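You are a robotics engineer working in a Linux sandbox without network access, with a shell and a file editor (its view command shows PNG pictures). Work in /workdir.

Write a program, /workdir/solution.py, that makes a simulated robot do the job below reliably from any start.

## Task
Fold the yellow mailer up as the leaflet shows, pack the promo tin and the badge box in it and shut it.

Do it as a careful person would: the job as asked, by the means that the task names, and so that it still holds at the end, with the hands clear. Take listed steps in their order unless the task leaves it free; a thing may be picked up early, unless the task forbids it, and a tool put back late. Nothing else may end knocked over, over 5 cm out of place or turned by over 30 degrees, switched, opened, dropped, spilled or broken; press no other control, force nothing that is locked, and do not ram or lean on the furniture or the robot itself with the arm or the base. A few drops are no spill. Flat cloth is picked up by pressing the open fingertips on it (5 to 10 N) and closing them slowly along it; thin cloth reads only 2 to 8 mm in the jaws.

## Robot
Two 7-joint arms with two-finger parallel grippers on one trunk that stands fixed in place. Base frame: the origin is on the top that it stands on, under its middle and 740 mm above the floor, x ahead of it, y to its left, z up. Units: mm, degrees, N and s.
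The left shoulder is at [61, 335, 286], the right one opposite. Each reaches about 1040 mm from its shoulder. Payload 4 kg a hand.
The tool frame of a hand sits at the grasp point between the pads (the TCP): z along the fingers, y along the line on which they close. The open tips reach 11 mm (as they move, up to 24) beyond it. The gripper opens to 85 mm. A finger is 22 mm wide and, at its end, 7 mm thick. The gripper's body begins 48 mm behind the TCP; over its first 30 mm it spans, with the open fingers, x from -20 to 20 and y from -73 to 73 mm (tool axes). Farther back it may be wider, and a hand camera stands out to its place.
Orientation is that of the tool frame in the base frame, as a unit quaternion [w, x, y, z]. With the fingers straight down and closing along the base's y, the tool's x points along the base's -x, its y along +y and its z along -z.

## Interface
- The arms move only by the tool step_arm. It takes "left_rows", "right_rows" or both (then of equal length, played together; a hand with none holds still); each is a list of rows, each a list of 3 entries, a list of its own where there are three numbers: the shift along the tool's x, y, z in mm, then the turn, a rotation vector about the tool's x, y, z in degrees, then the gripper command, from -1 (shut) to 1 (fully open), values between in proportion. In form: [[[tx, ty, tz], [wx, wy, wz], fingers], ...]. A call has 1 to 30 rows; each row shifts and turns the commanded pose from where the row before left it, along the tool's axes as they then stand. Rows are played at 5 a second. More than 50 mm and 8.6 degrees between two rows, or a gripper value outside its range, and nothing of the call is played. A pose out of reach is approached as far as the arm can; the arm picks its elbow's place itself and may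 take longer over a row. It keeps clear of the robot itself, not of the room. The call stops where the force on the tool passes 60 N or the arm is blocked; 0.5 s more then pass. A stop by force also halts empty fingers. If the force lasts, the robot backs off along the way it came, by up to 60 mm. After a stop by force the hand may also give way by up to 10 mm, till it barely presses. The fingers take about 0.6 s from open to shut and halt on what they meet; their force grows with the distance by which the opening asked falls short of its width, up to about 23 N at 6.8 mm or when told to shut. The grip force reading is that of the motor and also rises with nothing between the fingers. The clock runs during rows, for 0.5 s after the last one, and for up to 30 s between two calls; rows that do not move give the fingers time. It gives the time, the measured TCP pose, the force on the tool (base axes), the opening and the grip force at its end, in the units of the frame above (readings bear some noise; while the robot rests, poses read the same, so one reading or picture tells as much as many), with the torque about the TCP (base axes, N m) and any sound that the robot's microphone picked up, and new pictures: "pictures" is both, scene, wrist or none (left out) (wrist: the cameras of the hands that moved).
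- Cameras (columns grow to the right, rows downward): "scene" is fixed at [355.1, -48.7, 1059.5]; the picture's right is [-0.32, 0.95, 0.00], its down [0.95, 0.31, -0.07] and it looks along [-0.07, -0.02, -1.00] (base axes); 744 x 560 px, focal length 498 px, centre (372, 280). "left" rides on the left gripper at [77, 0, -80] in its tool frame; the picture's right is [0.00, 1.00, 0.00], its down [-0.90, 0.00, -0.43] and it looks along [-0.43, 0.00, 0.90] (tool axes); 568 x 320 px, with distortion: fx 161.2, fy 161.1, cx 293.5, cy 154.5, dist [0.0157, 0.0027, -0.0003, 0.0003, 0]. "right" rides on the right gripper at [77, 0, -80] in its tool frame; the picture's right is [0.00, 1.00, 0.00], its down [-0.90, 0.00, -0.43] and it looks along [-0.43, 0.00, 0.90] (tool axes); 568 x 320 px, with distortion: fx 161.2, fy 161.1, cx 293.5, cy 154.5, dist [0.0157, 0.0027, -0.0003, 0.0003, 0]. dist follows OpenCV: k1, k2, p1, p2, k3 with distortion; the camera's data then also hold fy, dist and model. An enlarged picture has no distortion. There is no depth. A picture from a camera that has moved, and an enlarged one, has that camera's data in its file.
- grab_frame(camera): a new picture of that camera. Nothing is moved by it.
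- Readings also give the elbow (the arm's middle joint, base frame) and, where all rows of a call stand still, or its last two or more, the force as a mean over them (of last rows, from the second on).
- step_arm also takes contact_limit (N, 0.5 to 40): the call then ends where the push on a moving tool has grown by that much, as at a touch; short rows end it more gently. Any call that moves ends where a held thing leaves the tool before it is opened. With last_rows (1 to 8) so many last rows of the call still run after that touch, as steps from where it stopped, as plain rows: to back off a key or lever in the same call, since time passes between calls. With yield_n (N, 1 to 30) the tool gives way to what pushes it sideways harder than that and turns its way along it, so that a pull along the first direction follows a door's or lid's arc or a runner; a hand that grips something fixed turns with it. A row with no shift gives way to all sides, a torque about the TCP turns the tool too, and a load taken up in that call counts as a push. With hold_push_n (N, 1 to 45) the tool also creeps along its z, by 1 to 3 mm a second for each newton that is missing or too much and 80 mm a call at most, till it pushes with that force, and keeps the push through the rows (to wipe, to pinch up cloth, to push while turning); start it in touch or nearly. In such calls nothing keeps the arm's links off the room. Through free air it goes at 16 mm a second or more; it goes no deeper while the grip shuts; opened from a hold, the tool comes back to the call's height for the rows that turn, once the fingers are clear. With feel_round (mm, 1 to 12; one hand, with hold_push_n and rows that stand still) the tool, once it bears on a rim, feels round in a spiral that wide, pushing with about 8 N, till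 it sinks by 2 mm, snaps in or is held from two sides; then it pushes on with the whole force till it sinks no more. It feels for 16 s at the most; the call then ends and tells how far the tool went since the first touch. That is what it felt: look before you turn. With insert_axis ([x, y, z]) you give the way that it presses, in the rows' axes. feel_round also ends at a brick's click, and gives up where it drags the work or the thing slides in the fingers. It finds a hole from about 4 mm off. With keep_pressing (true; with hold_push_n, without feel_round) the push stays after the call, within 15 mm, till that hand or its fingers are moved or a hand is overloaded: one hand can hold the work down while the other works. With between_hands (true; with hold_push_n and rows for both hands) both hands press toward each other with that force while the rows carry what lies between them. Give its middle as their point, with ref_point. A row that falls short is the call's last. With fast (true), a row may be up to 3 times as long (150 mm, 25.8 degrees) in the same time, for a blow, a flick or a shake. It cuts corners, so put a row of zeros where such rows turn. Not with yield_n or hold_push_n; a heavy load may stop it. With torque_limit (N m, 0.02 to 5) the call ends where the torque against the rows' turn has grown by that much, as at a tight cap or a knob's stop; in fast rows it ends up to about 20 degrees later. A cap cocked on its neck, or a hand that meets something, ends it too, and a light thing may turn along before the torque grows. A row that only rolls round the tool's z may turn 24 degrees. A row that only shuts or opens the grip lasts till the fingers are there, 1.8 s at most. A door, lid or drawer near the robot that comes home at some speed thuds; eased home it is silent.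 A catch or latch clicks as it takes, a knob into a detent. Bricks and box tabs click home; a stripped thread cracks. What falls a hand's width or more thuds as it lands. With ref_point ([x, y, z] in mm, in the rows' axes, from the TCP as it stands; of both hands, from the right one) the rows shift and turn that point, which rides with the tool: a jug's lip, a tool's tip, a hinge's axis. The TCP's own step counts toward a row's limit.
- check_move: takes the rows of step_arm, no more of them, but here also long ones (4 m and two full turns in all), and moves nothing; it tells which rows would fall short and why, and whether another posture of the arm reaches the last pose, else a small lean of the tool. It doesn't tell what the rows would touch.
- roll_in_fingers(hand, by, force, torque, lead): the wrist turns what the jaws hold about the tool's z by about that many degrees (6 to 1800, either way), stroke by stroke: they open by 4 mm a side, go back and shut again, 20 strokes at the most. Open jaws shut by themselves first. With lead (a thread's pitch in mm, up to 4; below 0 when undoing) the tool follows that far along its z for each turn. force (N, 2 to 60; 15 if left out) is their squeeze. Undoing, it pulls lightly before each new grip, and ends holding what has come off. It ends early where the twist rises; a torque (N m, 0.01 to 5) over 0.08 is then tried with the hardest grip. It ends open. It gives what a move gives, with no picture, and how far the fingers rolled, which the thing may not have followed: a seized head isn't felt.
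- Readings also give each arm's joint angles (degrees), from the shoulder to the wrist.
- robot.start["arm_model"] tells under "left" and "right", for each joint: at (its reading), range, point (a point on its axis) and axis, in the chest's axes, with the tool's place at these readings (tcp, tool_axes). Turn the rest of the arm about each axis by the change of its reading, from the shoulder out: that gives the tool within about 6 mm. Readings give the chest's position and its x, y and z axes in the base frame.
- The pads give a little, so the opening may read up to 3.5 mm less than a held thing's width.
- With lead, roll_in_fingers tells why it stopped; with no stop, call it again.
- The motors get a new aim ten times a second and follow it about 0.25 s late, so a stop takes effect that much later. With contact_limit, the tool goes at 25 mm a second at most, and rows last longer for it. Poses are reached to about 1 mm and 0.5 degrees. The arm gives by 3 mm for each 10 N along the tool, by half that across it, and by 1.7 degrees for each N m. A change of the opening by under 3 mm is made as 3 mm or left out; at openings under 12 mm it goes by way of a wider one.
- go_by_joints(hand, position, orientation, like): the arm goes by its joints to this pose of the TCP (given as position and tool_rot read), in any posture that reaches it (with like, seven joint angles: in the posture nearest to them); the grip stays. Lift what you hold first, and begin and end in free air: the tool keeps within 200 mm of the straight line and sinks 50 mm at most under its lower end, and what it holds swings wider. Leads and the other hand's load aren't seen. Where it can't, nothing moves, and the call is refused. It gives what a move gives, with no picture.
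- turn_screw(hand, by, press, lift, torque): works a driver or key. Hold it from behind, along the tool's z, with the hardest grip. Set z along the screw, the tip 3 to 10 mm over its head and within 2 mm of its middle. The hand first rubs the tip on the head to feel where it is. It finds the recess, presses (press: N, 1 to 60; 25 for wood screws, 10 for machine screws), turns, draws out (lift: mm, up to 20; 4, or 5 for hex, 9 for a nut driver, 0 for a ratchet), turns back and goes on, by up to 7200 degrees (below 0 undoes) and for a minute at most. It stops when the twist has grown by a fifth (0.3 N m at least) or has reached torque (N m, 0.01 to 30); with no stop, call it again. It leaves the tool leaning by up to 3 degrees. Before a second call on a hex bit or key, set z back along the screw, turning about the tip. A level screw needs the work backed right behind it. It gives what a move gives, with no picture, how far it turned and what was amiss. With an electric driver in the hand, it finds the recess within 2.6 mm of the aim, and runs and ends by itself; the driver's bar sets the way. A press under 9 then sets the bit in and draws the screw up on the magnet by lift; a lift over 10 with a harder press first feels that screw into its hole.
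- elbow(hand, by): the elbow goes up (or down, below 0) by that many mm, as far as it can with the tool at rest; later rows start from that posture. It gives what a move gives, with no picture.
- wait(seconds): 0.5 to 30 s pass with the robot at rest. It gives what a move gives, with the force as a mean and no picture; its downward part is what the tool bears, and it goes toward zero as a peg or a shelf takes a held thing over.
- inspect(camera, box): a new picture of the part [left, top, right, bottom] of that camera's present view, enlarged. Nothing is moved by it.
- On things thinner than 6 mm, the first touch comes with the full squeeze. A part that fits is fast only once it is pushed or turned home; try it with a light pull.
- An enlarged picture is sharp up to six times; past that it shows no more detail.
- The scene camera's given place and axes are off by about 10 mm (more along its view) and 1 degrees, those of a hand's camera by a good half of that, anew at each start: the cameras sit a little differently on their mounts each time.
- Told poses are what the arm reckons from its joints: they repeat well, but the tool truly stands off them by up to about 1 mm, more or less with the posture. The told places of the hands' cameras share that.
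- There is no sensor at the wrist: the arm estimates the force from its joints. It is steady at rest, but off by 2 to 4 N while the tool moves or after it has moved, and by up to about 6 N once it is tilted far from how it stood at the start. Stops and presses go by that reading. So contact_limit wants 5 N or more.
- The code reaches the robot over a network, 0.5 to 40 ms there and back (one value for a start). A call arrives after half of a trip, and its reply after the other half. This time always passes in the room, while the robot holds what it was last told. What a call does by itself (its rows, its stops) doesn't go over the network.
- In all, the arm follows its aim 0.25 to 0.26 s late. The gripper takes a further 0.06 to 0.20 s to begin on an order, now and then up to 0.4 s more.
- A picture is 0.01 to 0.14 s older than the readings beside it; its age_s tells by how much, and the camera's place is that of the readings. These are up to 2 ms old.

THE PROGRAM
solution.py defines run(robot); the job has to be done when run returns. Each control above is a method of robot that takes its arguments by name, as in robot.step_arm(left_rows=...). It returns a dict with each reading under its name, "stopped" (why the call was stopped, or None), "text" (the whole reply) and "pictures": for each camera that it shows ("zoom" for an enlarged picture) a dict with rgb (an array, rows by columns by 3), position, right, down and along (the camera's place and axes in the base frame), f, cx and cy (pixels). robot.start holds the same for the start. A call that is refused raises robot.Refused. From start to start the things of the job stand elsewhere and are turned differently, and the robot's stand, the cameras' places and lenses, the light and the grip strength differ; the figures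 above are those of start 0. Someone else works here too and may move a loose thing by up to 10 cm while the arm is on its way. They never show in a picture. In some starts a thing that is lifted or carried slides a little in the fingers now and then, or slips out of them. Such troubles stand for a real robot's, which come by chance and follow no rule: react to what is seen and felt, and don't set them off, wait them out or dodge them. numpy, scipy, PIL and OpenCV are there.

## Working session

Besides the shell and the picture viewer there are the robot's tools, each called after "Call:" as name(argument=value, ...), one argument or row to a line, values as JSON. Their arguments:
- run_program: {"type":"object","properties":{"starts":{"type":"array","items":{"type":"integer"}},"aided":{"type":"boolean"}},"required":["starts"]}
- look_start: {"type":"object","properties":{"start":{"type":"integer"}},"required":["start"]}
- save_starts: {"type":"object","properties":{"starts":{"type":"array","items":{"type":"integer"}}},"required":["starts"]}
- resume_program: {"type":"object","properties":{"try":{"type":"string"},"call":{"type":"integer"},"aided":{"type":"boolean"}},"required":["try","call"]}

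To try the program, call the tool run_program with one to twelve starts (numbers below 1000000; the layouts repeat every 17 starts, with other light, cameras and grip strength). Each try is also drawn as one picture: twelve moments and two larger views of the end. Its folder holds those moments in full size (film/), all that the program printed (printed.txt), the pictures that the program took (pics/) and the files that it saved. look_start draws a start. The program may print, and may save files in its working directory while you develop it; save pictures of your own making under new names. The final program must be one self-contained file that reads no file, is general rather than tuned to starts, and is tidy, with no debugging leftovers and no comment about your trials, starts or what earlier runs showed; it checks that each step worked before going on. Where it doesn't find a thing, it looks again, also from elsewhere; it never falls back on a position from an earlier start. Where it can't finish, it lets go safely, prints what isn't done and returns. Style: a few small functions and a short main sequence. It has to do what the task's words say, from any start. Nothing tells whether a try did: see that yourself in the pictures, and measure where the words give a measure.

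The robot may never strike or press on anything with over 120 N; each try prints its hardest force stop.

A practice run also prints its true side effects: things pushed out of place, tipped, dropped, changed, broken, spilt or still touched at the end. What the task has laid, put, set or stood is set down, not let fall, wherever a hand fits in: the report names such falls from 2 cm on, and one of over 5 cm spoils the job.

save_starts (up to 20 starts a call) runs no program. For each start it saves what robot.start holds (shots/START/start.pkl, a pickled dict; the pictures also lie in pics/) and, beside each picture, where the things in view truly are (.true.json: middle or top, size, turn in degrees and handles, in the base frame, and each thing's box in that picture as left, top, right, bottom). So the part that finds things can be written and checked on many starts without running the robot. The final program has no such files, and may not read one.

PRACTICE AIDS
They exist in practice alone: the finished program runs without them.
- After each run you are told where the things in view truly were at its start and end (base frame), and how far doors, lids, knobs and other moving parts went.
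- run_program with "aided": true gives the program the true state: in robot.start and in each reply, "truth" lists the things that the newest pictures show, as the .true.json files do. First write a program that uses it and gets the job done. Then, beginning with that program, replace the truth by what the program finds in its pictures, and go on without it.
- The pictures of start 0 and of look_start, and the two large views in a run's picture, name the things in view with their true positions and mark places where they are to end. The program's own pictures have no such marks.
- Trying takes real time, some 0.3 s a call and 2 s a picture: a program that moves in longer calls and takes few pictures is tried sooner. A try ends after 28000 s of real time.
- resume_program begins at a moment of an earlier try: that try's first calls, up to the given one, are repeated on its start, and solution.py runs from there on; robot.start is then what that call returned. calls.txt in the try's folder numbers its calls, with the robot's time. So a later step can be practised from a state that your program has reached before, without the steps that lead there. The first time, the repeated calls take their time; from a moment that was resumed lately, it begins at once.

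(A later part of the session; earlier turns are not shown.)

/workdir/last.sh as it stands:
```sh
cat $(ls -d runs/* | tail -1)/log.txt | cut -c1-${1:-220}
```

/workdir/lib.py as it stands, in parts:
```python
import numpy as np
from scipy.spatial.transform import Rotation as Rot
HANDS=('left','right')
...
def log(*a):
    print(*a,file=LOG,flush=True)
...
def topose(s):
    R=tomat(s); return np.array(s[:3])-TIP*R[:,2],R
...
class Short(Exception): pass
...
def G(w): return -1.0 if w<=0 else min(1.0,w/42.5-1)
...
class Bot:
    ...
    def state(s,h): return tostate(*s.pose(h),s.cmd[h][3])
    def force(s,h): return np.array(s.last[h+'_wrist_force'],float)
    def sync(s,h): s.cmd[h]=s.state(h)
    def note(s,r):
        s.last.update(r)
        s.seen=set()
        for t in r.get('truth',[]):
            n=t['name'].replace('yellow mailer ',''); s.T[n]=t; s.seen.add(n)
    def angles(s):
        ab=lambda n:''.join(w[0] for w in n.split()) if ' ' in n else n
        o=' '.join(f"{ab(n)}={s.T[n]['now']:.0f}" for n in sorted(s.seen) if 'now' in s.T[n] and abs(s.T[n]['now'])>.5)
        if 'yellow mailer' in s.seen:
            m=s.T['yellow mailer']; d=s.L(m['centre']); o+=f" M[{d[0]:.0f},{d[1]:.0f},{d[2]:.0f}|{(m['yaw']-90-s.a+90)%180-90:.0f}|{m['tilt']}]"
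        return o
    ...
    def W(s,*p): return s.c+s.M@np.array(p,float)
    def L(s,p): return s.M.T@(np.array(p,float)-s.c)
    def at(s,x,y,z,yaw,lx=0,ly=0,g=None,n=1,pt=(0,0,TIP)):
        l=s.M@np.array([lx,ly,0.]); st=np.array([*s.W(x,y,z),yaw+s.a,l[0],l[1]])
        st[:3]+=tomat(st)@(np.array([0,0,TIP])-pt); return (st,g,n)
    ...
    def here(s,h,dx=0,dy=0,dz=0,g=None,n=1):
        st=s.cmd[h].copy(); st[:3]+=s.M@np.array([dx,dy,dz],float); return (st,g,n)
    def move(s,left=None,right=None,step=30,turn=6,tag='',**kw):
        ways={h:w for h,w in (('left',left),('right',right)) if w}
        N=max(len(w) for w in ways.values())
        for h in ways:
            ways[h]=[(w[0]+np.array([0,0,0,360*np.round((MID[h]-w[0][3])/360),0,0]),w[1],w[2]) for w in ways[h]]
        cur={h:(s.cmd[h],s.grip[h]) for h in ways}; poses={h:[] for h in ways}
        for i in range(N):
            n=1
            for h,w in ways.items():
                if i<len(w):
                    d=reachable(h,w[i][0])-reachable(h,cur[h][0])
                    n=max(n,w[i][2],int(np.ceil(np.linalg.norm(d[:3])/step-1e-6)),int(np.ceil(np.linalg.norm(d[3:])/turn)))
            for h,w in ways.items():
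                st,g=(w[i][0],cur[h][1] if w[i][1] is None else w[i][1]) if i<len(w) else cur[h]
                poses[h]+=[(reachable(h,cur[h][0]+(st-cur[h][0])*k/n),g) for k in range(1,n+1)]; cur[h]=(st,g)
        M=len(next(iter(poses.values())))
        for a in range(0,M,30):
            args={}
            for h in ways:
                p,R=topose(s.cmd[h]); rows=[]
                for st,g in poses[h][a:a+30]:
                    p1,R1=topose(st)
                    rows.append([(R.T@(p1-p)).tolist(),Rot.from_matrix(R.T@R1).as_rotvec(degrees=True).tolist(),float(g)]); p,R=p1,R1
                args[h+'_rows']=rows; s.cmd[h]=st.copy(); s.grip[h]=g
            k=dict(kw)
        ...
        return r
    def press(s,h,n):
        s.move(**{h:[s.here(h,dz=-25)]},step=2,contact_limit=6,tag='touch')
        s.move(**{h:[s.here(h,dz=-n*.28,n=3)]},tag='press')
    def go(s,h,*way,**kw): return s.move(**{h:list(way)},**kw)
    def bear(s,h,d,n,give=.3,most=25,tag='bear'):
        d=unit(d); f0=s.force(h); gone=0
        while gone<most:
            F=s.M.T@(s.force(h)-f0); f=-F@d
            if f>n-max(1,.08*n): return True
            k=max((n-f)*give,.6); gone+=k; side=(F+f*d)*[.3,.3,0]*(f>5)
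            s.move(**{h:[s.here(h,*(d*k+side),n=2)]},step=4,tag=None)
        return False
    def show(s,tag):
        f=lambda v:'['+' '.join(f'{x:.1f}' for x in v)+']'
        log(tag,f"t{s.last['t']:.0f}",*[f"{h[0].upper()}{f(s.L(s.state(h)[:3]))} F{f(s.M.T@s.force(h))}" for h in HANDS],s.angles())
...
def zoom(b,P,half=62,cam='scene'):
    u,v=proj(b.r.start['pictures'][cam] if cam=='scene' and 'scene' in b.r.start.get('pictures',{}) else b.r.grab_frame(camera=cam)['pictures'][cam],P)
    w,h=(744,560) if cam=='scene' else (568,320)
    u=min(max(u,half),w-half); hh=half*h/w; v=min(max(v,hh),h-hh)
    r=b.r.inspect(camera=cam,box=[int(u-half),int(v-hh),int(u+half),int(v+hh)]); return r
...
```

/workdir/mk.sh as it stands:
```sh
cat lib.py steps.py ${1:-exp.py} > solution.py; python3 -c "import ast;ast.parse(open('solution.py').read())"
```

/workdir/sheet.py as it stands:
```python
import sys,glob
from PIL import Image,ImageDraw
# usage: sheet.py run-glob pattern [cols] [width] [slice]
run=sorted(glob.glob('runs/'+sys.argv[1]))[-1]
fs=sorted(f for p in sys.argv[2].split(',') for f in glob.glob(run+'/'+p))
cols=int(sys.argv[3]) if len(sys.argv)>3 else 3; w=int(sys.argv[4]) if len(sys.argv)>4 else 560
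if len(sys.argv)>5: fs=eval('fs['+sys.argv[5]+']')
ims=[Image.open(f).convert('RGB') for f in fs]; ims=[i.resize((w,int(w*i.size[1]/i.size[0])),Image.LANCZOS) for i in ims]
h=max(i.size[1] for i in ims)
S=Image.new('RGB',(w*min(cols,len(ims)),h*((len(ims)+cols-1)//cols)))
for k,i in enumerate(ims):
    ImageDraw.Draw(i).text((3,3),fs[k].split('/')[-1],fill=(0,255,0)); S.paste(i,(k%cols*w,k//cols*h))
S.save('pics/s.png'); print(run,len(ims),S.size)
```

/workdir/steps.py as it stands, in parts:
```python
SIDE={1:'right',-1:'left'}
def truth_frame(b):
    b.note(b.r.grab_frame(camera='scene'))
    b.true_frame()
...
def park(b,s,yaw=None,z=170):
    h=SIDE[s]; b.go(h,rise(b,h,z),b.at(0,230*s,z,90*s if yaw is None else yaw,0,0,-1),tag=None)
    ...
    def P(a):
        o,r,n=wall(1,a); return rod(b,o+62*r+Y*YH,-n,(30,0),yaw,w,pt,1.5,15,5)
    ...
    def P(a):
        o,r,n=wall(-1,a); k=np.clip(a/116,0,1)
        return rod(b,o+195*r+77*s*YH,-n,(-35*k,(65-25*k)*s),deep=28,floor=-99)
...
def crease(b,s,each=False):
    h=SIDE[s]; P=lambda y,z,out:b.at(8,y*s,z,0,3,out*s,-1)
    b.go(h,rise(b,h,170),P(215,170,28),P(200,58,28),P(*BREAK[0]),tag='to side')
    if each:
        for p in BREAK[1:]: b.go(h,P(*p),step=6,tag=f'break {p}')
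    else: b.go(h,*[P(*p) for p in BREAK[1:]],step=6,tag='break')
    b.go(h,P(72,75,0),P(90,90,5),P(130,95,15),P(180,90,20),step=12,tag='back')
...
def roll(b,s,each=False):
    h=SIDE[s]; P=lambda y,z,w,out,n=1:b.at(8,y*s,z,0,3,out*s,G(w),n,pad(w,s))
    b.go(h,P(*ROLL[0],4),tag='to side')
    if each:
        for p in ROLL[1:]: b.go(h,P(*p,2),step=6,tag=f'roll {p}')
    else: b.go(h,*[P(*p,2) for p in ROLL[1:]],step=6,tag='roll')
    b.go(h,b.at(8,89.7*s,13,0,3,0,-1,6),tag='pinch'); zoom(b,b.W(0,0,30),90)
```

```bash
cd /workdir; sh last.sh 330 | sed 's/lbe=.* low=3[0-9]//'; rm -f pics/s.png; python3 sheet.py '*' 'pics/*zoom.png' 2 744
```

```text
to side t305 ([0.6 -0.5 18.6]) R[8.3 164.3 58.1] F[0.5 2.7 -0.1]    rbe=88 rfe=88 riw=30 rlw=-1 row=40 rwt=4 M[0,0,2|0|0]
break (137, 77, 20) t307 ([0.9 -1.2 19.3]) R[8.3 135.8 77.0] F[1.1 1.7 -1.3]    rbe=89 rfe=89 riw=25 rlw=-1 row=61 rwt=3 M[0,0,2|0|0]
break (112, 85, 12) t308 ([0.7 -1.2 18.5]) R[7.9 111.7 85.1] F[0.9 1.8 -1.9]    rbe=89 rfe=89 riw=26 rlw=-1 row=77 rwt=3 M[0,0,2|0|0]
break (89, 82, 5) t310 ([0.6 -1.2 17.6]) R[8.7 88.6 82.0] F[1.4 3.7 -0.3]    rbe=90 rfe=90 riw=34 rlw=-4 row=90 rwt=7 M[0,0,2|0|0]
break (80, 79, 0) t311 ([0.3 -0.6 17.1]) R[8.4 80.6 79.4] F[-0.7 4.0 1.1]    rbe=90 rfe=90 riw=47 rlw=-4 row=90 rwt=15 M[0,0,2|0|0]
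break (74, 73, 0) t312 ([0.1 -0.9 17.1]) R[8.2 74.0 74.4] F[-1.3 4.3 3.3]    rbe=90 rfe=90 riw=54 rlw=-4 row=90 rwt=28 M[0,0,2|0|0]
break (71, 66, 0) t312 ([0.2 -0.9 17.0]) R[7.7 70.8 68.4] F[0.3 2.3 5.7]    rbe=90 rfe=90 riw=55 rlw=-2 row=90 rwt=44 M[0,0,2|0|0]
break (70, 57, 0) t313 ([-0.0 -0.5 17.0]) R[7.6 67.8 60.1] F[0.1 0.3 7.4]    rbe=90 rfe=90 riw=55 rlw=-2 row=90 rwt=65 M[0,0,2|0|0]
back t316 ([0.2 -0.2 14.8]) R[8.0 178.7 89.7] F[0.1 -0.8 -1.3]   bw=92 fw=92  riw=27 rlw=-2 row=48 rwt=31 M[0,0,2|0|0]
to side t318 ([0.3 -0.5 14.4]) R[8.8 203.5 66.0] F[0.2 0.5 -0.8] w60.8   bw=92 fw=92  lid=-6 riw=27 row=48 rwt=31 M[0,0,2|0|0]
roll (150, 88, 60, 20) t319 ([0.4 -0.4 14.6]) R[8.3 175.3 72.3] F[-0.2 2.0 -1.4] w60.8   bw=92  rfe=90 riw=27 rlw=-2 row=48 rwt=31 M[0,0,2|0|0]
roll (120, 98, 60, 14) t321 ([0.4 -0.3 14.8]) R[7.7 147.0 86.1] F[-0.0 1.7 -1.4] w60.8    rbe=88 rfe=90 riw=27 rlw=-2 row=55 rwt=32 M[0,0,2|0|0]
roll (90, 100, 60, 8) t322 ([0.3 -0.4 14.1]) R[7.2 117.5 91.0] F[0.0 0.4 -0.7] w60.8    rbe=89 rfe=89 riw=29 rlw=-2 row=70 rwt=35 M[0,0,2|0|0]
roll (62, 93, 60, 3) t324 ([0.5 -0.8 14.8]) R[7.6 90.8 86.3] F[0.0 0.9 -0.7] w60.8    rbe=89 rfe=89 riw=34 rlw=-2 row=79 rwt=40 M[0,0,2|0|0]
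roll (46, 80, 60, 0) t325 ([-0.3 -0.5 13.9]) R[8.4 74.6 75.3] F[0.4 1.7 1.1] w60.8    rbe=89 rfe=89 riw=41 rlw=-2 row=81 rwt=48 M[0,0,2|0|0]
roll (39, 64, 62, 0) t326 ([-0.4 -0.7 14.5]) R[8.0 69.2 59.6] F[-0.7 2.0 3.5] w61.6    rbe=89 rfe=89 riw=46 rlw=-2 row=82 rwt=56 M[0,0,2|0|0]
roll (42, 48, 56, 0) t328 ([0.5 -1.1 6.2]) R[8.6 68.5 44.3] F[0.0 0.1 0.5] w56.9 in row 3 (right hand): the held thing left the tool; the comma  fw=88  rbe=90 rfe=90 riw=52 row=90 rwt=62 M[-0,-1,2|0|0]
roll (50, 34, 46, 0) t329 ([0.3 -1.0 6.4]) R[7.8 72.8 31.2] F[-0.3 -1.0 0.4] w46.0   fw=88  rbe=90 rfe=90 riw=54 row=89 rwt=80 M[-0,-1,2|0|0]
roll (62, 23, 34, 0) t330 ([0.3 -0.9 6.5]) R[7.7 78.4 21.7] F[0.7 -1.8 0.2] w34.3   fw=88  rbe=89 rfe=89 riw=54 row=89 rwt=97 M[-0,-1,2|0|0]
roll (74, 15, 22, 0) t331 ([0.3 -0.8 6.3]) R[7.7 81.3 19.1] F[2.0 -4.5 13.1] w25.0   fw=88  rbe=90 rfe=90 riw=62 row=89 rwt=98 M[-0,-1,2|0|0]
roll (80, 13, 16, 0) t332 ([0.3 -0.6 6.2]) R[7.6 81.8 19.1] F[2.9 -8.2 16.3] w24.2   fw=88  rbe=90 rfe=90 riw=67 row=89 rwt=95 M[-0,-1,2|0|0]
pinch t334 ([0.2 -0.1 5.8]) R[7.6 82.7 19.0] F[1.0 -9.3 17.4] w23.0   fw=88  rbe=90 rfe=90 riw=70 row=89 rwt=93 M[0,0,2|0|0]
open t337 ([-0.5 -1.3 6.9]) R[8.3 83.9 19.6] F[-0.1 -1.4 -0.2] w25.4   fw=87  rbe=89 rfe=89 riw=83 rlw=-1 row=89 rwt=81 M[-0,-1,2|0|0]
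up t340 R[50.2 249.9 169.9] F[-0.3 -0.9 -1.0] w25.0   bw=52 fw=58  lid=-1 rfe=80 riw=45 rwt=52 tf=1 M[-54,61,18|33|10]
end t340 L[-41.7 -152.1 45.3] F[-0.6 0.0 1.7] R[190.2 101.8 169.9] F[-0.8 -0.6 -1.0] bw=52 fw=58  lid=-1 rfe=80 riw=45 rwt=52 M[0,0,17|0|10]
runs/029_start3 2 (1488, 560)
```

```bash
cd /workdir
python3 - <<'E'
import re
s=open('lib.py').read()
old=s[s.index("        for a in range(0,M,30):"):s.index("    def press(s,h,n):")]
new='''        a=0; want={h:(s.cmd[h].copy(),s.grip[h]) for h in HANDS}
        while a<M:
            args={}; end=min(M,a+30)
            for h in poses:
                p,R=topose(s.cmd[h]); rows=[]
                for st,g in poses[h][a:end]:
                    p1,R1=topose(st)
                    rows.append([(R.T@(p1-p)).tolist(),Rot.from_matrix(R.T@R1).as_rotvec(degrees=True).tolist(),float(g)]); p,R=p1,R1
                args[h+'_rows']=rows; s.cmd[h]=st.copy(); s.grip[h]=g
            k=dict(kw)
            if end<M: k.pop('pictures',None)
            r=s.r.step_arm(**args,**k); s.note(r)
            short='out of reach' in r['text']
            if r['stopped'] or 'hold_push_n' in kw or short:
                for h in (HANDS if r['stopped'] else ways): s.sync(h)
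            extra=[l for l in r['text'].split('\\n') if l.strip() and not l.startswith(('stops so far','t:','left_','right_','chest','truth','stopped in')) and 'joints allow' not in l and 'picture' not in l]
            f=lambda v:'['+' '.join(f'{x:.1f}' for x in v)+']'
            if (end>=M and tag is not None) or r['stopped'] or short or extra:
                log(tag,f"t{r['t']:.0f}",*[f"{h[0].upper()}{f(s.L(s.state(h)[:3]))} F{f(s.M.T@s.force(h))}"+(f" w{s.last[h+'_width']}" if s.grip[h]>-1 or s.last[h+'_width']>.5 else '') if h in ways else f"({f(s.M.T@s.force(h))})" for h in HANDS if h in ways or np.linalg.norm(s.force(h))>4],(r['stopped'] or '')[8:170],' | '.join(e for e in extra if e.strip())[:400],s.angles())
            if short: raise Short(tag)
            if r['stopped'] and 'held thing left' in r['stopped'] and loose:
                end=a+int(re.search(r'row (\\d+)',r['stopped'])[1])-1
                for h in HANDS: poses.setdefault(h,[want[h]]*M)
            elif r['stopped']: break
            a=end
        return r
'''
s=s.replace(old,new).replace("step=30,turn=6,tag='',**kw)","step=30,turn=6,tag='',loose=True,**kw)").replace("import numpy as np\n","import re\nimport numpy as np\n",1)
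open('lib.py','w').write(s)
s=open('steps.py').read()
s=re.sub(r'\nROLL=.*','''\nROLL=((178,82,70,20),(150,88,70,20),(120,98,70,14),(90,100,70,8),(62,93,70,3),(46,80,70,0),(39,64,70,0),(39,50,62,0),(42,38,54,0),(47,26,48,0),(57,16,38,0),(65,12,30,0),(74,12,21,0),(80,13,15,0),(86,14,9,0))''',s)
open('steps.py','w').write(s)
E
cat > exp.py <<'E'
def run(robot):
    b=Bot(robot); s=1; truth_frame(b); h=SIDE[s]
    b.cmd['left'][2]-=5
    roll(b,s,True); b.go(h,b.here(h,dz=-4,n=3),tag='down');  b.go(h,b.here(h,g=G(25),n=5),tag='open'); b.go(h,b.here(h,g=G(45),n=5),tag='open'); zoom(b,b.W(0,0,30),90)
E
sh mk.sh; tail -26 runs/029_start3/calls.txt | tr '\n' ';'
```

```text
144 309.7 s step_arm;145 310.6 s step_arm;146 311.5 s step_arm;147 312.4 s step_arm;148 313.3 s step_arm;149 316.4 s step_arm;150 317.7 s step_arm;151 319.2 s step_arm;152 320.9 s step_arm;153 322.4 s step_arm;154 323.9 s step_arm;155 325.3 s step_arm;156 326.4 s step_arm;157 328.3 s step_arm;158 329.4 s step_arm;159 330.3 s step_arm;160 331.2 s step_arm;161 332.1 s step_arm;162 333.8 s step_arm;163 333.8 s grab_frame;164 333.8 s inspect;165 336.9 s step_arm;166 339.7 s step_arm;167 339.7 s grab_frame;168 339.7 s inspect;169 339.7 s grab_frame;
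```

Call:
resume_program(
  try="029_start3",
  call=149,
  aided=true,
)

```text
start 3: the program ran to its end; ended at 346 s after 27 calls; force stops 0; side effects: mailer left back ear is still touched; mailer right inner is still touched; mailer left front ear is still touched; picture: runs/030_start3/film.png
truly, at the start (base frame, mm): yellow mailer middle [228.0, -77.0, 2.0], turned 103.0 degrees; promo tin middle [152.0, 239.0, 10.0], turned -137.0 degrees; yellow mailer inside top [224.0, -78.0, 3.0], turned 103.0 degrees; badge box middle [205.0, -372.0, 10.0], turned -47.0 degrees; yellow mailer right front ear middle [288.0, 57.0, 2.0], turned to -0.0 degrees (shut 90.0, open 0.0); yellow mailer front wall middle [316.0, -56.0, 2.0], turned to 0.0 degrees (shut 90.0, open 0.0); yellow mailer left front ear middle [342.0, -169.0, 2.0], turned to -0.0 degrees (shut 90.0, open 0.0); yellow mailer right outer wall middle [199.0, 45.0, 2.0], turned to -0.0 degrees (shut 90.0, open 0.0); yellow mailer right wall top middle [191.0, 79.0, 2.0], turned to 0.0 degrees (shut 90.0, open 0.0); yellow mailer right inner wall middle [183.0, 112.0, 2.0], turned to 0.0 degrees (shut 90.0, open 0.0); yellow mailer left inner wall middle [273.0, -266.0, 2.0], turned to 0.0 degrees (shut 90.0, open 0.0); yellow mailer left outer wall middle [257.0, -198.0, 2.0], turned to -0.0 degrees (shut 90.0, open 0.0); yellow mailer left wall top middle [265.0, -232.0, 2.0], turned to 0.0 degrees (shut 90.0, open 0.0); yellow mailer right back ear middle [114.0, 15.0, 2.0], turned to 0.0 degrees (shut 90.0, open 0.0); yellow mailer back wall middle [140.0, -98.0, 2.0], turned to -0.0 degrees (shut 90.0, open 0.0)
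truly, at the end (base frame, mm): yellow mailer middle [315.0, -64.0, 2.0], turned -88.0 degrees; promo tin middle [152.0, 239.0, 10.0], turned -137.0 degrees; yellow mailer inside top [319.0, -64.0, 3.0], turned -88.0 degrees; badge box middle [205.0, -372.0, 10.0], turned -47.0 degrees; yellow mailer right outer wall middle [318.0, -158.0, 33.0], turned to 88.4 degrees (shut 90.0, open 0.0); yellow mailer right inner wall middle [318.0, -141.0, 39.0], turned to 95.3 degrees (shut 90.0, open 0.0); yellow mailer right front ear middle [286.0, -155.0, 31.0], turned to 89.5 degrees (shut 90.0, open 0.0); yellow mailer right wall top middle [318.0, -156.0, 66.0], turned to 64.1 degrees (shut 90.0, open 0.0); yellow mailer right back ear middle [351.0, -153.0, 32.0], turned to 89.4 degrees (shut 90.0, open 0.0); yellow mailer left back ear middle [345.0, 26.0, 32.0], turned to 92.0 degrees (shut 90.0, open 0.0); yellow mailer left front ear middle [280.0, 24.0, 31.0], turned to 91.5 degrees (shut 90.0, open 0.0); yellow mailer left outer wall middle [312.0, 55.0, 20.0], turned to 36.0 degrees (shut 90.0, open 0.0); yellow mailer left wall top middle [311.0, 83.0, 41.0], turned to -0.4 degrees (shut 90.0, open 0.0); yellow mailer left inner wall middle [310.0, 102.0, 69.0], turned to 22.9 degrees (shut 90.0, open 0.0); yellow mailer left lid wing middle [374.0, 43.0, 123.0], turned to -1.5 degrees (shut 90.0, open 0.0); yellow mailer front wall middle [257.0, -66.0, 33.0], turned to 91.1 degrees (shut 90.0, open 0.0)
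truly, parts that move: yellow mailer right front ear turns from 90 (shut) to 0 (open) degrees: -0 at the start, -0 to 90 on the way, 89.5 at the end; yellow mailer front wall turns from 90 (shut) to 0 (open) degrees: 0 at the start, 0 to 92.3 on the way, 91.1 at the end; yellow mailer left front ear turns from 90 (shut) to 0 (open) degrees: -0 at the start, -0 to 92 on the way, 91.5 at the end; yellow mailer right outer wall turns from 90 (shut) to 0 (open) degrees: -0 at the start, -0 to 90.4 on the way, 88.4 at the end; yellow mailer right wall top turns from 90 (shut) to 0 (open) degrees: 0 at the start, 0 to 76.4 on the way, 64.1 at the end; yellow mailer right inner wall turns from 90 (shut) to 0 (open) degrees: 0 at the start, 0 to 110.7 on the way, 95.3 at the end; yellow mailer left inner wall turns from 90 (shut) to 0 (open) degrees: 0 at the start, 0 to 23 on the way, 22.9 at the end; yellow mailer left outer wall turns from 90 (shut) to 0 (open) degrees: -0 at the start, -0 to 36 on the way, 36 at the end
```

```bash
cd /workdir; sh last.sh 400 | sed 's/lbe=.* low=3[0-9]//'; rm -f pics/s.png; python3 sheet.py '*' 'pics/*zoom.png' 2 744
```

```text
to side t318 ([0.3 -0.4 14.6]) R[7.8 208.5 62.9] F[0.6 -0.0 -0.7] w71.0   bw=92 fw=92  lid=-6 riw=27 row=48 rwt=31 M[0,0,2|0|0]
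roll (150, 88, 70, 20) t319 ([0.5 -0.6 14.6]) R[7.5 180.2 68.1] F[-0.6 1.9 -1.2] w71.0   bw=92 fw=92  riw=27 rlw=-2 row=48 rwt=31 M[0,0,2|0|0]
roll (120, 98, 70, 14) t321 ([0.3 -0.6 14.7]) R[7.4 151.7 81.7] F[-0.2 1.8 -1.0] w71.0    rbe=88 rfe=90 riw=28 rlw=-2 row=55 rwt=32 M[0,0,2|0|0]
roll (90, 100, 70, 8) t322 ([0.3 -0.7 14.3]) R[8.3 123.1 87.3] F[-0.6 0.5 -0.6] w71.0    rbe=89 rfe=89 riw=29 rlw=-2 row=69 rwt=35 M[0,0,2|0|0]
roll (62, 93, 70, 3) t324 ([0.1 -0.5 14.7]) R[8.1 96.8 82.8] F[0.6 0.6 -0.8] w71.0    rbe=89 rfe=89 riw=34 rlw=-2 row=79 rwt=41 M[0,0,2|0|0]
roll (46, 80, 70, 0) t325 ([-0.4 -0.7 14.2]) R[7.8 80.7 71.8] F[0.1 2.1 0.9] w71.0    rbe=89 rfe=89 riw=41 rlw=-2 row=81 rwt=49 M[0,0,2|0|0]
roll (39, 64, 70, 0) t326 ([-0.7 -0.6 14.3]) R[8.5 73.6 56.0] F[0.1 0.5 0.5] w71.0    rbe=89 rfe=89 riw=47 rlw=-2 row=83 rwt=56 M[0,0,2|0|0]
roll (39, 50, 62, 0) t328 ([0.3 -0.9 15.9]) R[8.6 70.8 44.8] F[-0.1 1.9 1.6] w62.4   fw=92  rbe=89 rfe=89 riw=57 row=82 rwt=60 M[0,0,2|0|0]
roll (42, 38, 54, 0) t328 ([-0.5 -1.0 14.9]) R[8.8 69.8 34.2] F[-1.1 2.5 2.8] w53.4   fw=91  rbe=89 rfe=89 riw=65 row=87 rwt=62 M[0,0,2|0|0]
roll (47, 26, 48, 0) t330 ([-0.4 -1.6 5.6]) R[9.0 70.5 23.3] F[-1.5 -0.4 0.9] w47.6 in row 2 (right hand): the held thing left the tool; the commanded pose is now the measured one  fw=88  rbe=90 rfe=90 riw=73 row=89 rwt=65 M[0,0,2|0|0]
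roll (47, 26, 48, 0) t331 ([-1.7 -1.8 16.8]) R[8.3 70.5 23.6] F[-0.6 -0.9 1.0] w47.6   fw=90  rbe=90 rfe=90 riw=72 row=89 rwt=65 M[0,0,2|0|0]
roll (57, 16, 38, 0) t332 ([-1.3 -0.6 12.3]) R[8.3 75.7 14.7] F[-1.4 -1.0 0.9] w37.8   fw=91  rbe=89 rfe=90 riw=78 row=89 rwt=73 M[0,0,2|0|0]
roll (65, 12, 30, 0) t334 ([-1.5 -1.6 5.7]) R[7.8 79.5 11.8] F[0.5 -0.5 -0.1] w30.4 in row 2 (right hand): the held thing left the tool; the commanded pose is now the measured one  fw=89  rbe=89 rfe=89 riw=83 row=89 rwt=76 M[0,0,2|0|0]
roll (65, 12, 30, 0) t335 ([-1.5 -1.2 13.4]) R[7.8 79.4 11.8] F[0.7 -0.5 -0.3] w30.4   fw=91  rbe=89 rfe=90 riw=83 row=89 rwt=76 M[0,0,2|0|0]
roll (74, 12, 21, 0) t336 ([-1.7 -0.8 13.4]) R[7.9 83.4 12.0] F[-1.6 -2.6 -1.5] w21.1   fw=91  rbe=90 rfe=90 riw=91 row=89 rwt=76 M[0,0,2|0|0]
roll (80, 13, 15, 0) t337 ([-1.2 -2.0 5.6]) R[8.3 87.1 13.1] F[0.1 -0.4 -1.3] w14.8 in row 2 (right hand): the held thing left the tool; the commanded pose is now the measured one  fw=90  rbe=90 rfe=90 riw=104 row=90 rwt=70 M[0,0,2|0|0]
roll (80, 13, 15, 0) t338 ([-2.3 -0.5 11.6]) R[8.3 87.0 13.1] F[-0.0 -0.1 -1.1] w14.8   fw=91  rbe=90 rfe=90 riw=104 row=90 rwt=70 M[0,0,2|0|0]
roll (86, 14, 9, 0) t339 ([-2.5 -0.8 11.5]) R[7.8 89.7 14.0] F[0.7 -1.4 -1.8] w9.4   fw=91  rbe=90 rfe=90 riw=111 row=90 rwt=69 M[-1,0,2|0|0]
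pinch t341 ([-2.4 -0.4 11.5]) R[7.9 89.9 13.4] F[1.0 -0.2 -1.8] w9.4   fw=91  rbe=90 rfe=90 riw=110 row=90 rwt=70 M[0,0,2|0|0]
down t342 ([-2.5 -0.5 11.6]) R[7.9 89.8 13.3] F[1.9 0.9 11.1] w9.4   fw=91  rbe=90 rfe=90 riw=110 row=90 rwt=70 M[0,0,2|0|0]
open t344 ([-2.2 -0.5 11.5]) R[7.9 89.6 13.3] F[1.1 -0.3 -1.5] w25.7   fw=91  rbe=90 rfe=90 riw=103 row=89 rwt=68 M[0,0,2|0|0]
open t346 ([-2.3 -0.5 11.5]) R[8.0 89.4 13.5] F[0.8 0.3 -1.0] w45.6   fw=91  rbe=89 rfe=90 riw=95 row=88 rwt=64 M[0,0,2|0|0]
runs/030_start3 2 (1488, 560)
```

```bash
cd /workdir; cat > exp.py <<'E'
def run(robot):
    b=Bot(robot); s=1; truth_frame(b); h=SIDE[s]
    b.cmd['left'][2]-=4; b.grip[h]=-1
    for k in range(7): b.go(h,b.here(h,dz=-2.5,n=3),tag='down')
    b.go(h,b.here(h,g=G(25),n=5),tag='open'); b.go(h,b.here(h,g=G(45),n=5),tag='open'); zoom(b,b.W(0,0,30),90)
E
sh mk.sh; tail -9 runs/030_start3/calls.txt | tr '\n' ';'
```

```text
168 338.8 s step_arm;169 340.8 s step_arm;170 340.8 s grab_frame;171 340.8 s inspect;172 341.9 s step_arm;173 344.2 s step_arm;174 346.1 s step_arm;175 346.1 s grab_frame;176 346.1 s inspect;
```

Call:
resume_program(
  try="030_start3",
  call=169,
  aided=true,
)

```text
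start 3: the program ran to its end; ended at 353 s after 12 calls; force stops 0; side effects: mailer left back ear is still touched; mailer left front ear is still touched; picture: runs/031_start3/film.png
truly, at the start (base frame, mm): yellow mailer middle [228.0, -77.0, 2.0], turned 103.0 degrees; promo tin middle [152.0, 239.0, 10.0], turned -137.0 degrees; yellow mailer inside top [224.0, -78.0, 3.0], turned 103.0 degrees; badge box middle [205.0, -372.0, 10.0], turned -47.0 degrees; yellow mailer right front ear middle [288.0, 57.0, 2.0], turned to -0.0 degrees (shut 90.0, open 0.0); yellow mailer front wall middle [316.0, -56.0, 2.0], turned to 0.0 degrees (shut 90.0, open 0.0); yellow mailer left front ear middle [342.0, -169.0, 2.0], turned to -0.0 degrees (shut 90.0, open 0.0); yellow mailer right outer wall middle [199.0, 45.0, 2.0], turned to -0.0 degrees (shut 90.0, open 0.0); yellow mailer right wall top middle [191.0, 79.0, 2.0], turned to 0.0 degrees (shut 90.0, open 0.0); yellow mailer right inner wall middle [183.0, 112.0, 2.0], turned to 0.0 degrees (shut 90.0, open 0.0); yellow mailer left inner wall middle [273.0, -266.0, 2.0], turned to 0.0 degrees (shut 90.0, open 0.0); yellow mailer left outer wall middle [257.0, -198.0, 2.0], turned to -0.0 degrees (shut 90.0, open 0.0); yellow mailer left wall top middle [265.0, -232.0, 2.0], turned to 0.0 degrees (shut 90.0, open 0.0); yellow mailer right back ear middle [114.0, 15.0, 2.0], turned to 0.0 degrees (shut 90.0, open 0.0); yellow mailer back wall middle [140.0, -98.0, 2.0], turned to -0.0 degrees (shut 90.0, open 0.0)
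truly, at the end (base frame, mm): yellow mailer middle [315.0, -64.0, 2.0], turned -88.0 degrees; promo tin middle [152.0, 239.0, 10.0], turned -137.0 degrees; yellow mailer inside top [319.0, -64.0, 3.0], turned -88.0 degrees; yellow mailer right outer wall middle [318.0, -158.0, 33.0], turned to 89.7 degrees (shut 90.0, open 0.0); yellow mailer right inner wall middle [318.0, -150.0, 35.0], turned to 102.1 degrees (shut 90.0, open 0.0); yellow mailer right front ear middle [286.0, -155.0, 31.0], turned to 89.5 degrees (shut 90.0, open 0.0); yellow mailer right wall top middle [318.0, -154.0, 65.0], turned to 77.1 degrees (shut 90.0, open 0.0); yellow mailer right back ear middle [351.0, -153.0, 32.0], turned to 89.5 degrees (shut 90.0, open 0.0); yellow mailer left back ear middle [345.0, 26.0, 32.0], turned to 92.0 degrees (shut 90.0, open 0.0); yellow mailer left front ear middle [280.0, 24.0, 31.0], turned to 91.5 degrees (shut 90.0, open 0.0); yellow mailer left outer wall middle [312.0, 55.0, 20.0], turned to 36.0 degrees (shut 90.0, open 0.0); yellow mailer left wall top middle [311.0, 83.0, 41.0], turned to -0.4 degrees (shut 90.0, open 0.0); yellow mailer left inner wall middle [310.0, 102.0, 69.0], turned to 22.9 degrees (shut 90.0, open 0.0); yellow mailer left lid wing middle [374.0, 43.0, 123.0], turned to -1.5 degrees (shut 90.0, open 0.0); yellow mailer front wall middle [257.0, -66.0, 33.0], turned to 91.1 degrees (shut 90.0, open 0.0); yellow mailer back wall middle [375.0, -62.0, 33.0], turned to 89.5 degrees (shut 90.0, open 0.0)
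truly, parts that move: yellow mailer right front ear turns from 90 (shut) to 0 (open) degrees: -0 at the start, -0 to 89.6 on the way, 89.5 at the end; yellow mailer front wall turns from 90 (shut) to 0 (open) degrees: 0 at the start, 0 to 92.3 on the way, 91.1 at the end; yellow mailer left front ear turns from 90 (shut) to 0 (open) degrees: -0 at the start, -0 to 92 on the way, 91.5 at the end; yellow mailer right outer wall turns from 90 (shut) to 0 (open) degrees: -0 at the start, -0 to 90 on the way, 89.7 at the end; yellow mailer right wall top turns from 90 (shut) to 0 (open) degrees: 0 at the start, 0 to 78.3 on the way, 77.1 at the end; yellow mailer right inner wall turns from 90 (shut) to 0 (open) degrees: 0 at the start, 0 to 110.7 on the way, 102.1 at the end; yellow mailer left inner wall turns from 90 (shut) to 0 (open) degrees: 0 at the start, 0 to 23 on the way, 22.9 at the end; yellow mailer left outer wall turns from 90 (shut) to 0 (open) degrees: -0 at the start, -0 to 36 on the way, 36 at the end
```

```bash
cd /workdir; sh last.sh 400 | sed 's/lbe=.* low=3[0-9]//'; rm -f pics/s.png; python3 sheet.py '*' 'pics/*zoom.png' 2 744
```

```text
down t342 ([-2.4 -0.2 11.1]) R[8.0 89.8 13.2] F[1.6 0.8 8.2] w9.4   fw=91  rbe=90 rfe=90 riw=110 row=90 rwt=70 M[0,0,2|0|0]
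down t343 ([-2.4 -0.3 11.2]) R[8.0 89.8 13.1] F[2.1 1.1 14.2] w9.4   fw=91  rbe=90 rfe=90 riw=110 row=90 rwt=70 M[0,0,2|0|0]
down t344 ([-2.5 -0.3 11.4]) R[7.9 89.8 12.9] F[3.1 1.3 19.5] w9.4   fw=91  rbe=90 rfe=90 riw=109 row=90 rwt=71 M[0,0,2|0|0]
down t345 ([-2.4 -0.5 11.5]) R[7.6 89.6 11.3] F[3.2 0.8 21.8] w9.4   fw=91  rbe=90 rfe=90 riw=107 row=90 rwt=73 M[0,0,2|0|0]
down t346 ([-2.5 -0.5 11.4]) R[7.3 89.7 8.7] F[2.0 0.9 22.8] w9.4   fw=91  rbe=90 rfe=90 riw=105 row=90 rwt=75 M[0,0,2|0|0]
down t347 ([-2.5 -0.7 11.4]) R[7.1 89.7 5.7] F[3.1 2.1 23.2] w9.4   fw=91  rbe=90 rfe=90 riw=104 row=90 rwt=77 M[0,0,2|0|0]
down t348 ([-2.5 -0.6 11.4]) R[6.9 89.6 3.9] F[1.7 2.0 23.0] w9.4   fw=91  rbe=90 rfe=90 riw=102 row=90 rwt=78 M[0,0,2|0|0]
open t351 ([-3.0 -0.4 11.8]) R[7.1 89.7 3.9] F[-0.2 1.2 0.0] w25.4   fw=91  rbe=90 rfe=90 riw=102 row=90 rwt=77 M[0,0,2|0|0]
open t353 ([-2.8 -0.5 12.0]) R[7.1 89.6 3.9] F[-0.2 1.1 0.1] w45.2   fw=91  rbe=90 rfe=90 riw=102 row=90 rwt=77 M[0,0,2|0|0]
runs/031_start3 1 (744, 560)
```

```bash
cd /workdir
cat >> steps.py <<'E'
def seat(b,s,n=35):
    h=SIDE[s]; P=lambda z,g,k=1:b.at(6,89*s,z,0,3,0,g,k)
    b.go(h,b.here(h,g=G(30),n=4),P(85,G(30)),P(85,-1,4),P(72,-1,2),tag='over top')
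    for k in (10,10,n-20): b.bear(h,(0,0,-1),k); b.show('seated')
E
python3 - <<'E'
s=open('steps.py').read()
s=s.replace("tag='pinch'); zoom(b,b.W(0,0,30),90)","tag='pinch'); b.go(h,b.here(h,dz=-17),step=2,tag='slide')")
open('steps.py','w').write(s)
E
cat > exp.py <<'E'
def run(robot):
    b=Bot(robot); s=1; truth_frame(b); h=SIDE[s]
    seat(b,s); b.cmd['left'][2]-=0; park(b,-s,0); zoom(b,b.W(0,0,30),90); b.show('free')
    crease(b,-s); roll(b,-s); seat(b,-s); park(b,s,0); park(b,-s,0);  zoom(b,b.W(0,0,30),90); truth_frame(b); b.show('end')
E
sh mk.sh; tail -4 runs/031_start3/calls.txt | tr '\n' ';'
```

```text
178 350.8 s step_arm;179 352.8 s step_arm;180 352.8 s grab_frame;181 352.8 s inspect;
```

Call:
resume_program(
  try="031_start3",
  call=177,
  aided=true,
)

```text
start 3: the program ran to its end; ended at 420 s after 40 calls; force stops 0; side effects: none; picture: runs/032_start3/film.png
truly, at the start (base frame, mm): yellow mailer middle [228.0, -77.0, 2.0], turned 103.0 degrees; promo tin middle [152.0, 239.0, 10.0], turned -137.0 degrees; yellow mailer inside top [224.0, -78.0, 3.0], turned 103.0 degrees; badge box middle [205.0, -372.0, 10.0], turned -47.0 degrees; yellow mailer right front ear middle [288.0, 57.0, 2.0], turned to -0.0 degrees (shut 90.0, open 0.0); yellow mailer front wall middle [316.0, -56.0, 2.0], turned to 0.0 degrees (shut 90.0, open 0.0); yellow mailer left front ear middle [342.0, -169.0, 2.0], turned to -0.0 degrees (shut 90.0, open 0.0); yellow mailer right outer wall middle [199.0, 45.0, 2.0], turned to -0.0 degrees (shut 90.0, open 0.0); yellow mailer right wall top middle [191.0, 79.0, 2.0], turned to 0.0 degrees (shut 90.0, open 0.0); yellow mailer right inner wall middle [183.0, 112.0, 2.0], turned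 to 0.0 degrees (shut 90.0, open 0.0); yellow mailer left inner wall middle [273.0, -266.0, 2.0], turned to 0.0 degrees (shut 90.0, open 0.0); yellow mailer left outer wall middle [257.0, -198.0, 2.0], turned to -0.0 degrees (shut 90.0, open 0.0); yellow mailer left wall top middle [265.0, -232.0, 2.0], turned to 0.0 degrees (shut 90.0, open 0.0); yellow mailer right back ear middle [114.0, 15.0, 2.0], turned to 0.0 degrees (shut 90.0, open 0.0); yellow mailer back wall middle [140.0, -98.0, 2.0], turned to -0.0 degrees (shut 90.0, open 0.0)
truly, at the end (base frame, mm): yellow mailer middle [314.0, -61.0, 2.0], turned -88.0 degrees; promo tin middle [152.0, 239.0, 10.0], turned -137.0 degrees; yellow mailer inside top [318.0, -61.0, 3.0], turned -88.0 degrees; badge box middle [205.0, -372.0, 10.0], turned -47.0 degrees; yellow mailer left lid wing middle [373.0, 47.0, 123.0], turned to -1.4 degrees (shut 90.0, open 0.0); yellow mailer right lid wing middle [380.0, -164.0, 123.0], turned to -1.3 degrees (shut 90.0, open 0.0); yellow mailer left wall top middle [311.0, 29.0, 64.0], turned to 92.7 degrees (shut 90.0, open 0.0); yellow mailer right wall top middle [318.0, -151.0, 64.0], turned to 93.2 degrees (shut 90.0, open 0.0); yellow mailer left outer wall middle [311.0, 33.0, 33.0], turned to 89.6 degrees (shut 90.0, open 0.0); yellow mailer right outer wall middle [318.0, -154.0, 33.0], turned to 89.6 degrees (shut 90.0, open 0.0); yellow mailer left inner wall middle [311.0, 26.0, 33.0], turned to 86.6 degrees (shut 90.0, open 0.0); yellow mailer left back ear middle [344.0, 31.0, 32.0], turned to 89.5 degrees (shut 90.0, open 0.0); yellow mailer left front ear middle [279.0, 28.0, 31.0], turned to 89.5 degrees (shut 90.0, open 0.0); yellow mailer right inner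 wall middle [318.0, -147.0, 33.0], turned to 86.2 degrees (shut 90.0, open 0.0); yellow mailer right front ear middle [285.0, -152.0, 31.0], turned to 89.5 degrees (shut 90.0, open 0.0); yellow mailer tuck flap middle [379.0, -58.0, 207.0], turned to 0.6 degrees (shut 90.0, open 0.0)
truly, parts that move: yellow mailer right front ear turns from 90 (shut) to 0 (open) degrees: -0 at the start, -0 to 90 on the way, 89.5 at the end; yellow mailer front wall turns from 90 (shut) to 0 (open) degrees: 0 at the start, 0 to 91.1 on the way, 90.6 at the end; yellow mailer left front ear turns from 90 (shut) to 0 (open) degrees: -0 at the start, -0 to 91.6 on the way, 89.5 at the end; yellow mailer right outer wall turns from 90 (shut) to 0 (open) degrees: -0 at the start, -0 to 90.4 on the way, 89.6 at the end; yellow mailer right wall top turns from 90 (shut) to 0 (open) degrees: 0 at the start, 0 to 94.4 on the way, 93.2 at the end; yellow mailer right inner wall turns from 90 (shut) to 0 (open) degrees: 0 at the start, 0 to 110.4 on the way, 86.2 at the end; yellow mailer left inner wall turns from 90 (shut) to 0 (open) degrees: 0 at the start, 0 to 108.3 on the way, 86.6 at the end; yellow mailer left outer wall turns from 90 (shut) to 0 (open) degrees: -0 at the start, -0 to 90.4 on the way, 89.6 at the end
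```

```bash
cd /workdir; sh last.sh 400; rm -f pics/s.png; python3 sheet.py '*' 'pics/*zoom.png' 2 744
```

```text
over top t353 ([-3.0 -0.5 11.7]) R[5.3 88.0 66.8] F[-0.1 -0.9 7.3]  heard: click, click bw=90 lbe=92 lfe=92 liw=23 llw=-2 low=36 lid=-1 rfe=90 riw=98 rlw=-1 row=90 rwt=81 M[0,0,2|0|0]
seated t355 L[-6.4 -87.4 43.8] F[-2.8 -0.6 11.8] R[5.3 87.2 66.3] F[0.7 -0.6 18.2] bw=90 lbe=92 lfe=92 liw=23 llw=-2 low=36 lid=-1 rfe=90 riw=98 rlw=-1 row=90 rwt=82 M[0,0,2|0|0]
seated t359 L[-6.4 -87.4 43.7] F[-2.8 -0.5 11.8] R[5.1 86.8 65.1] F[1.4 0.8 30.3] bw=90 lbe=92 lfe=92 liw=23 llw=-2 low=36 lid=-1 rfe=90 riw=86 rlw=-1 row=90 rwt=94 M[0,0,2|0|0]
seated t361 L[-6.4 -87.4 43.7] F[-2.8 -0.5 11.6] R[5.0 86.6 65.0] F[1.7 1.7 45.0] bw=90 lbe=92 lfe=92 liw=23 llw=-2 low=36 lid=-1 rfe=90 riw=86 rlw=-1 row=90 rwt=94 M[0,0,2|0|0]
free t372 L[-0.5 -231.1 165.4] F[-0.2 0.2 0.7] R[5.1 86.8 65.0] F[1.4 1.7 45.1] bw=89 fw=91 lfe=87 liw=23 llw=-2 lid=-1 rfe=90 riw=86 rlw=-1 row=90 rwt=94 tf=1 M[0,0,2|0|0]
to side t375 L[9.1 -167.2 54.0] F[-1.0 -2.0 1.1] ([1.6 1.7 45.1])   lbe=84 lfe=87 liw=36 llw=-2 low=33 lwt=6 lid=-1 rfe=90 riw=86 rlw=-1 row=90 rwt=94 M[0,0,2|0|0]
break t380 L[9.9 -69.5 53.8] F[0.3 -0.7 5.2] ([1.6 1.6 45.0])   fw=91 lbe=89 lfe=89 liw=44 llw=-2 low=88 lwt=88 rfe=90 riw=86 rlw=-1 row=90 rwt=94 M[0,0,2|0|0]
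back t383 L[9.9 -181.6 85.2] F[-1.0 -0.3 -0.6] ([1.4 1.5 44.7])   bw=89 fw=91 liw=25 llw=-2 low=49 lwt=43 lid=-1 rfe=90 riw=86 rlw=-1 row=90 rwt=94 M[0,0,2|0|0]
to side t385 L[9.0 -210.0 57.9] F[-0.9 0.8 1.0] w70.6 ([1.5 1.7 45.3])   bw=89 fw=91 lfe=87 liw=25 low=49 lwt=43 lid=-1 rfe=90 riw=86 rlw=-1 row=90 rwt=94 M[0,0,2|0|0]
roll t395 L[10.6 -89.9 9.8] F[-1.4 4.5 1.0] w9.4 ([1.6 1.4 44.5])   bw=89 fw=91 lbe=90 lfe=90 liw=108 low=90 lwt=72 rfe=90 riw=86 rlw=-1 row=90 rwt=94 M[0,0,2|0|0]
pinch t397 L[10.6 -89.9 9.7] F[-1.3 2.8 2.9] w9.4 ([1.4 1.5 44.9])   bw=89 fw=91 lbe=90 lfe=90 liw=108 low=90 lwt=72 rfe=90 riw=86 rlw=-1 row=90 rwt=94 M[0,0,2|0|0]
slide t399 L[10.2 -90.1 3.4] F[2.7 -4.5 30.6] w9.4 ([1.5 1.2 44.7])  heard: click, click bw=89 fw=91 lbe=90 lfe=90 liw=100 low=90 lwt=80 rfe=90 riw=86 rlw=-1 row=90 rwt=94 M[-1,0,2|0|0]
over top t404 L[8.3 -91.2 67.6] F[-0.9 -0.8 2.6] ([1.2 1.4 44.7])   lbe=90 lfe=90 liw=99 llw=-1 low=90 lwt=80 lid=-1 rfe=90 riw=86 rlw=-1 row=90 rwt=94 M[-1,0,2|0|0]
seated t407 L[8.1 -90.1 66.6] F[-0.3 -1.4 13.2] R[4.9 86.6 65.0] F[1.2 1.3 44.6] lbe=90 lfe=90 liw=99 llw=-1 low=90 lwt=80 lid=-1 rfe=90 riw=86 rlw=-1 row=90 rwt=94 M[-1,0,2|0|0]
seated t411 L[8.3 -89.6 65.8] F[0.2 -2.2 24.1] R[4.9 86.6 65.0] F[1.0 1.3 44.5] lbe=90 lfe=90 liw=92 llw=-1 low=90 lwt=88 lid=-1 rfe=90 riw=86 rlw=-1 row=90 rwt=94 M[-1,0,2|0|0]
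seated t415 L[8.1 -89.6 65.3] F[1.7 -3.5 39.2] R[4.9 86.6 65.0] F[1.0 1.4 44.5] lbe=90 lfe=90 liw=87 llw=-1 low=90 lwt=94 lid=-1 rfe=90 riw=86 rlw=-1 row=90 rwt=94 M[-1,0,2|0|0]
end t420 L[-0.2 -228.7 165.3] F[-0.8 0.6 -0.4] R[-1.7 232.6 162.8] F[-0.5 -1.3 -0.7] lbe=90 lfe=90 liw=87 llw=-1 low=90 lwt=93 rfe=90 riw=86 rlw=-1 row=90 rwt=93 tf=1 M[0,0,2|0|0]
runs/032_start3 2 (1488, 560)
```

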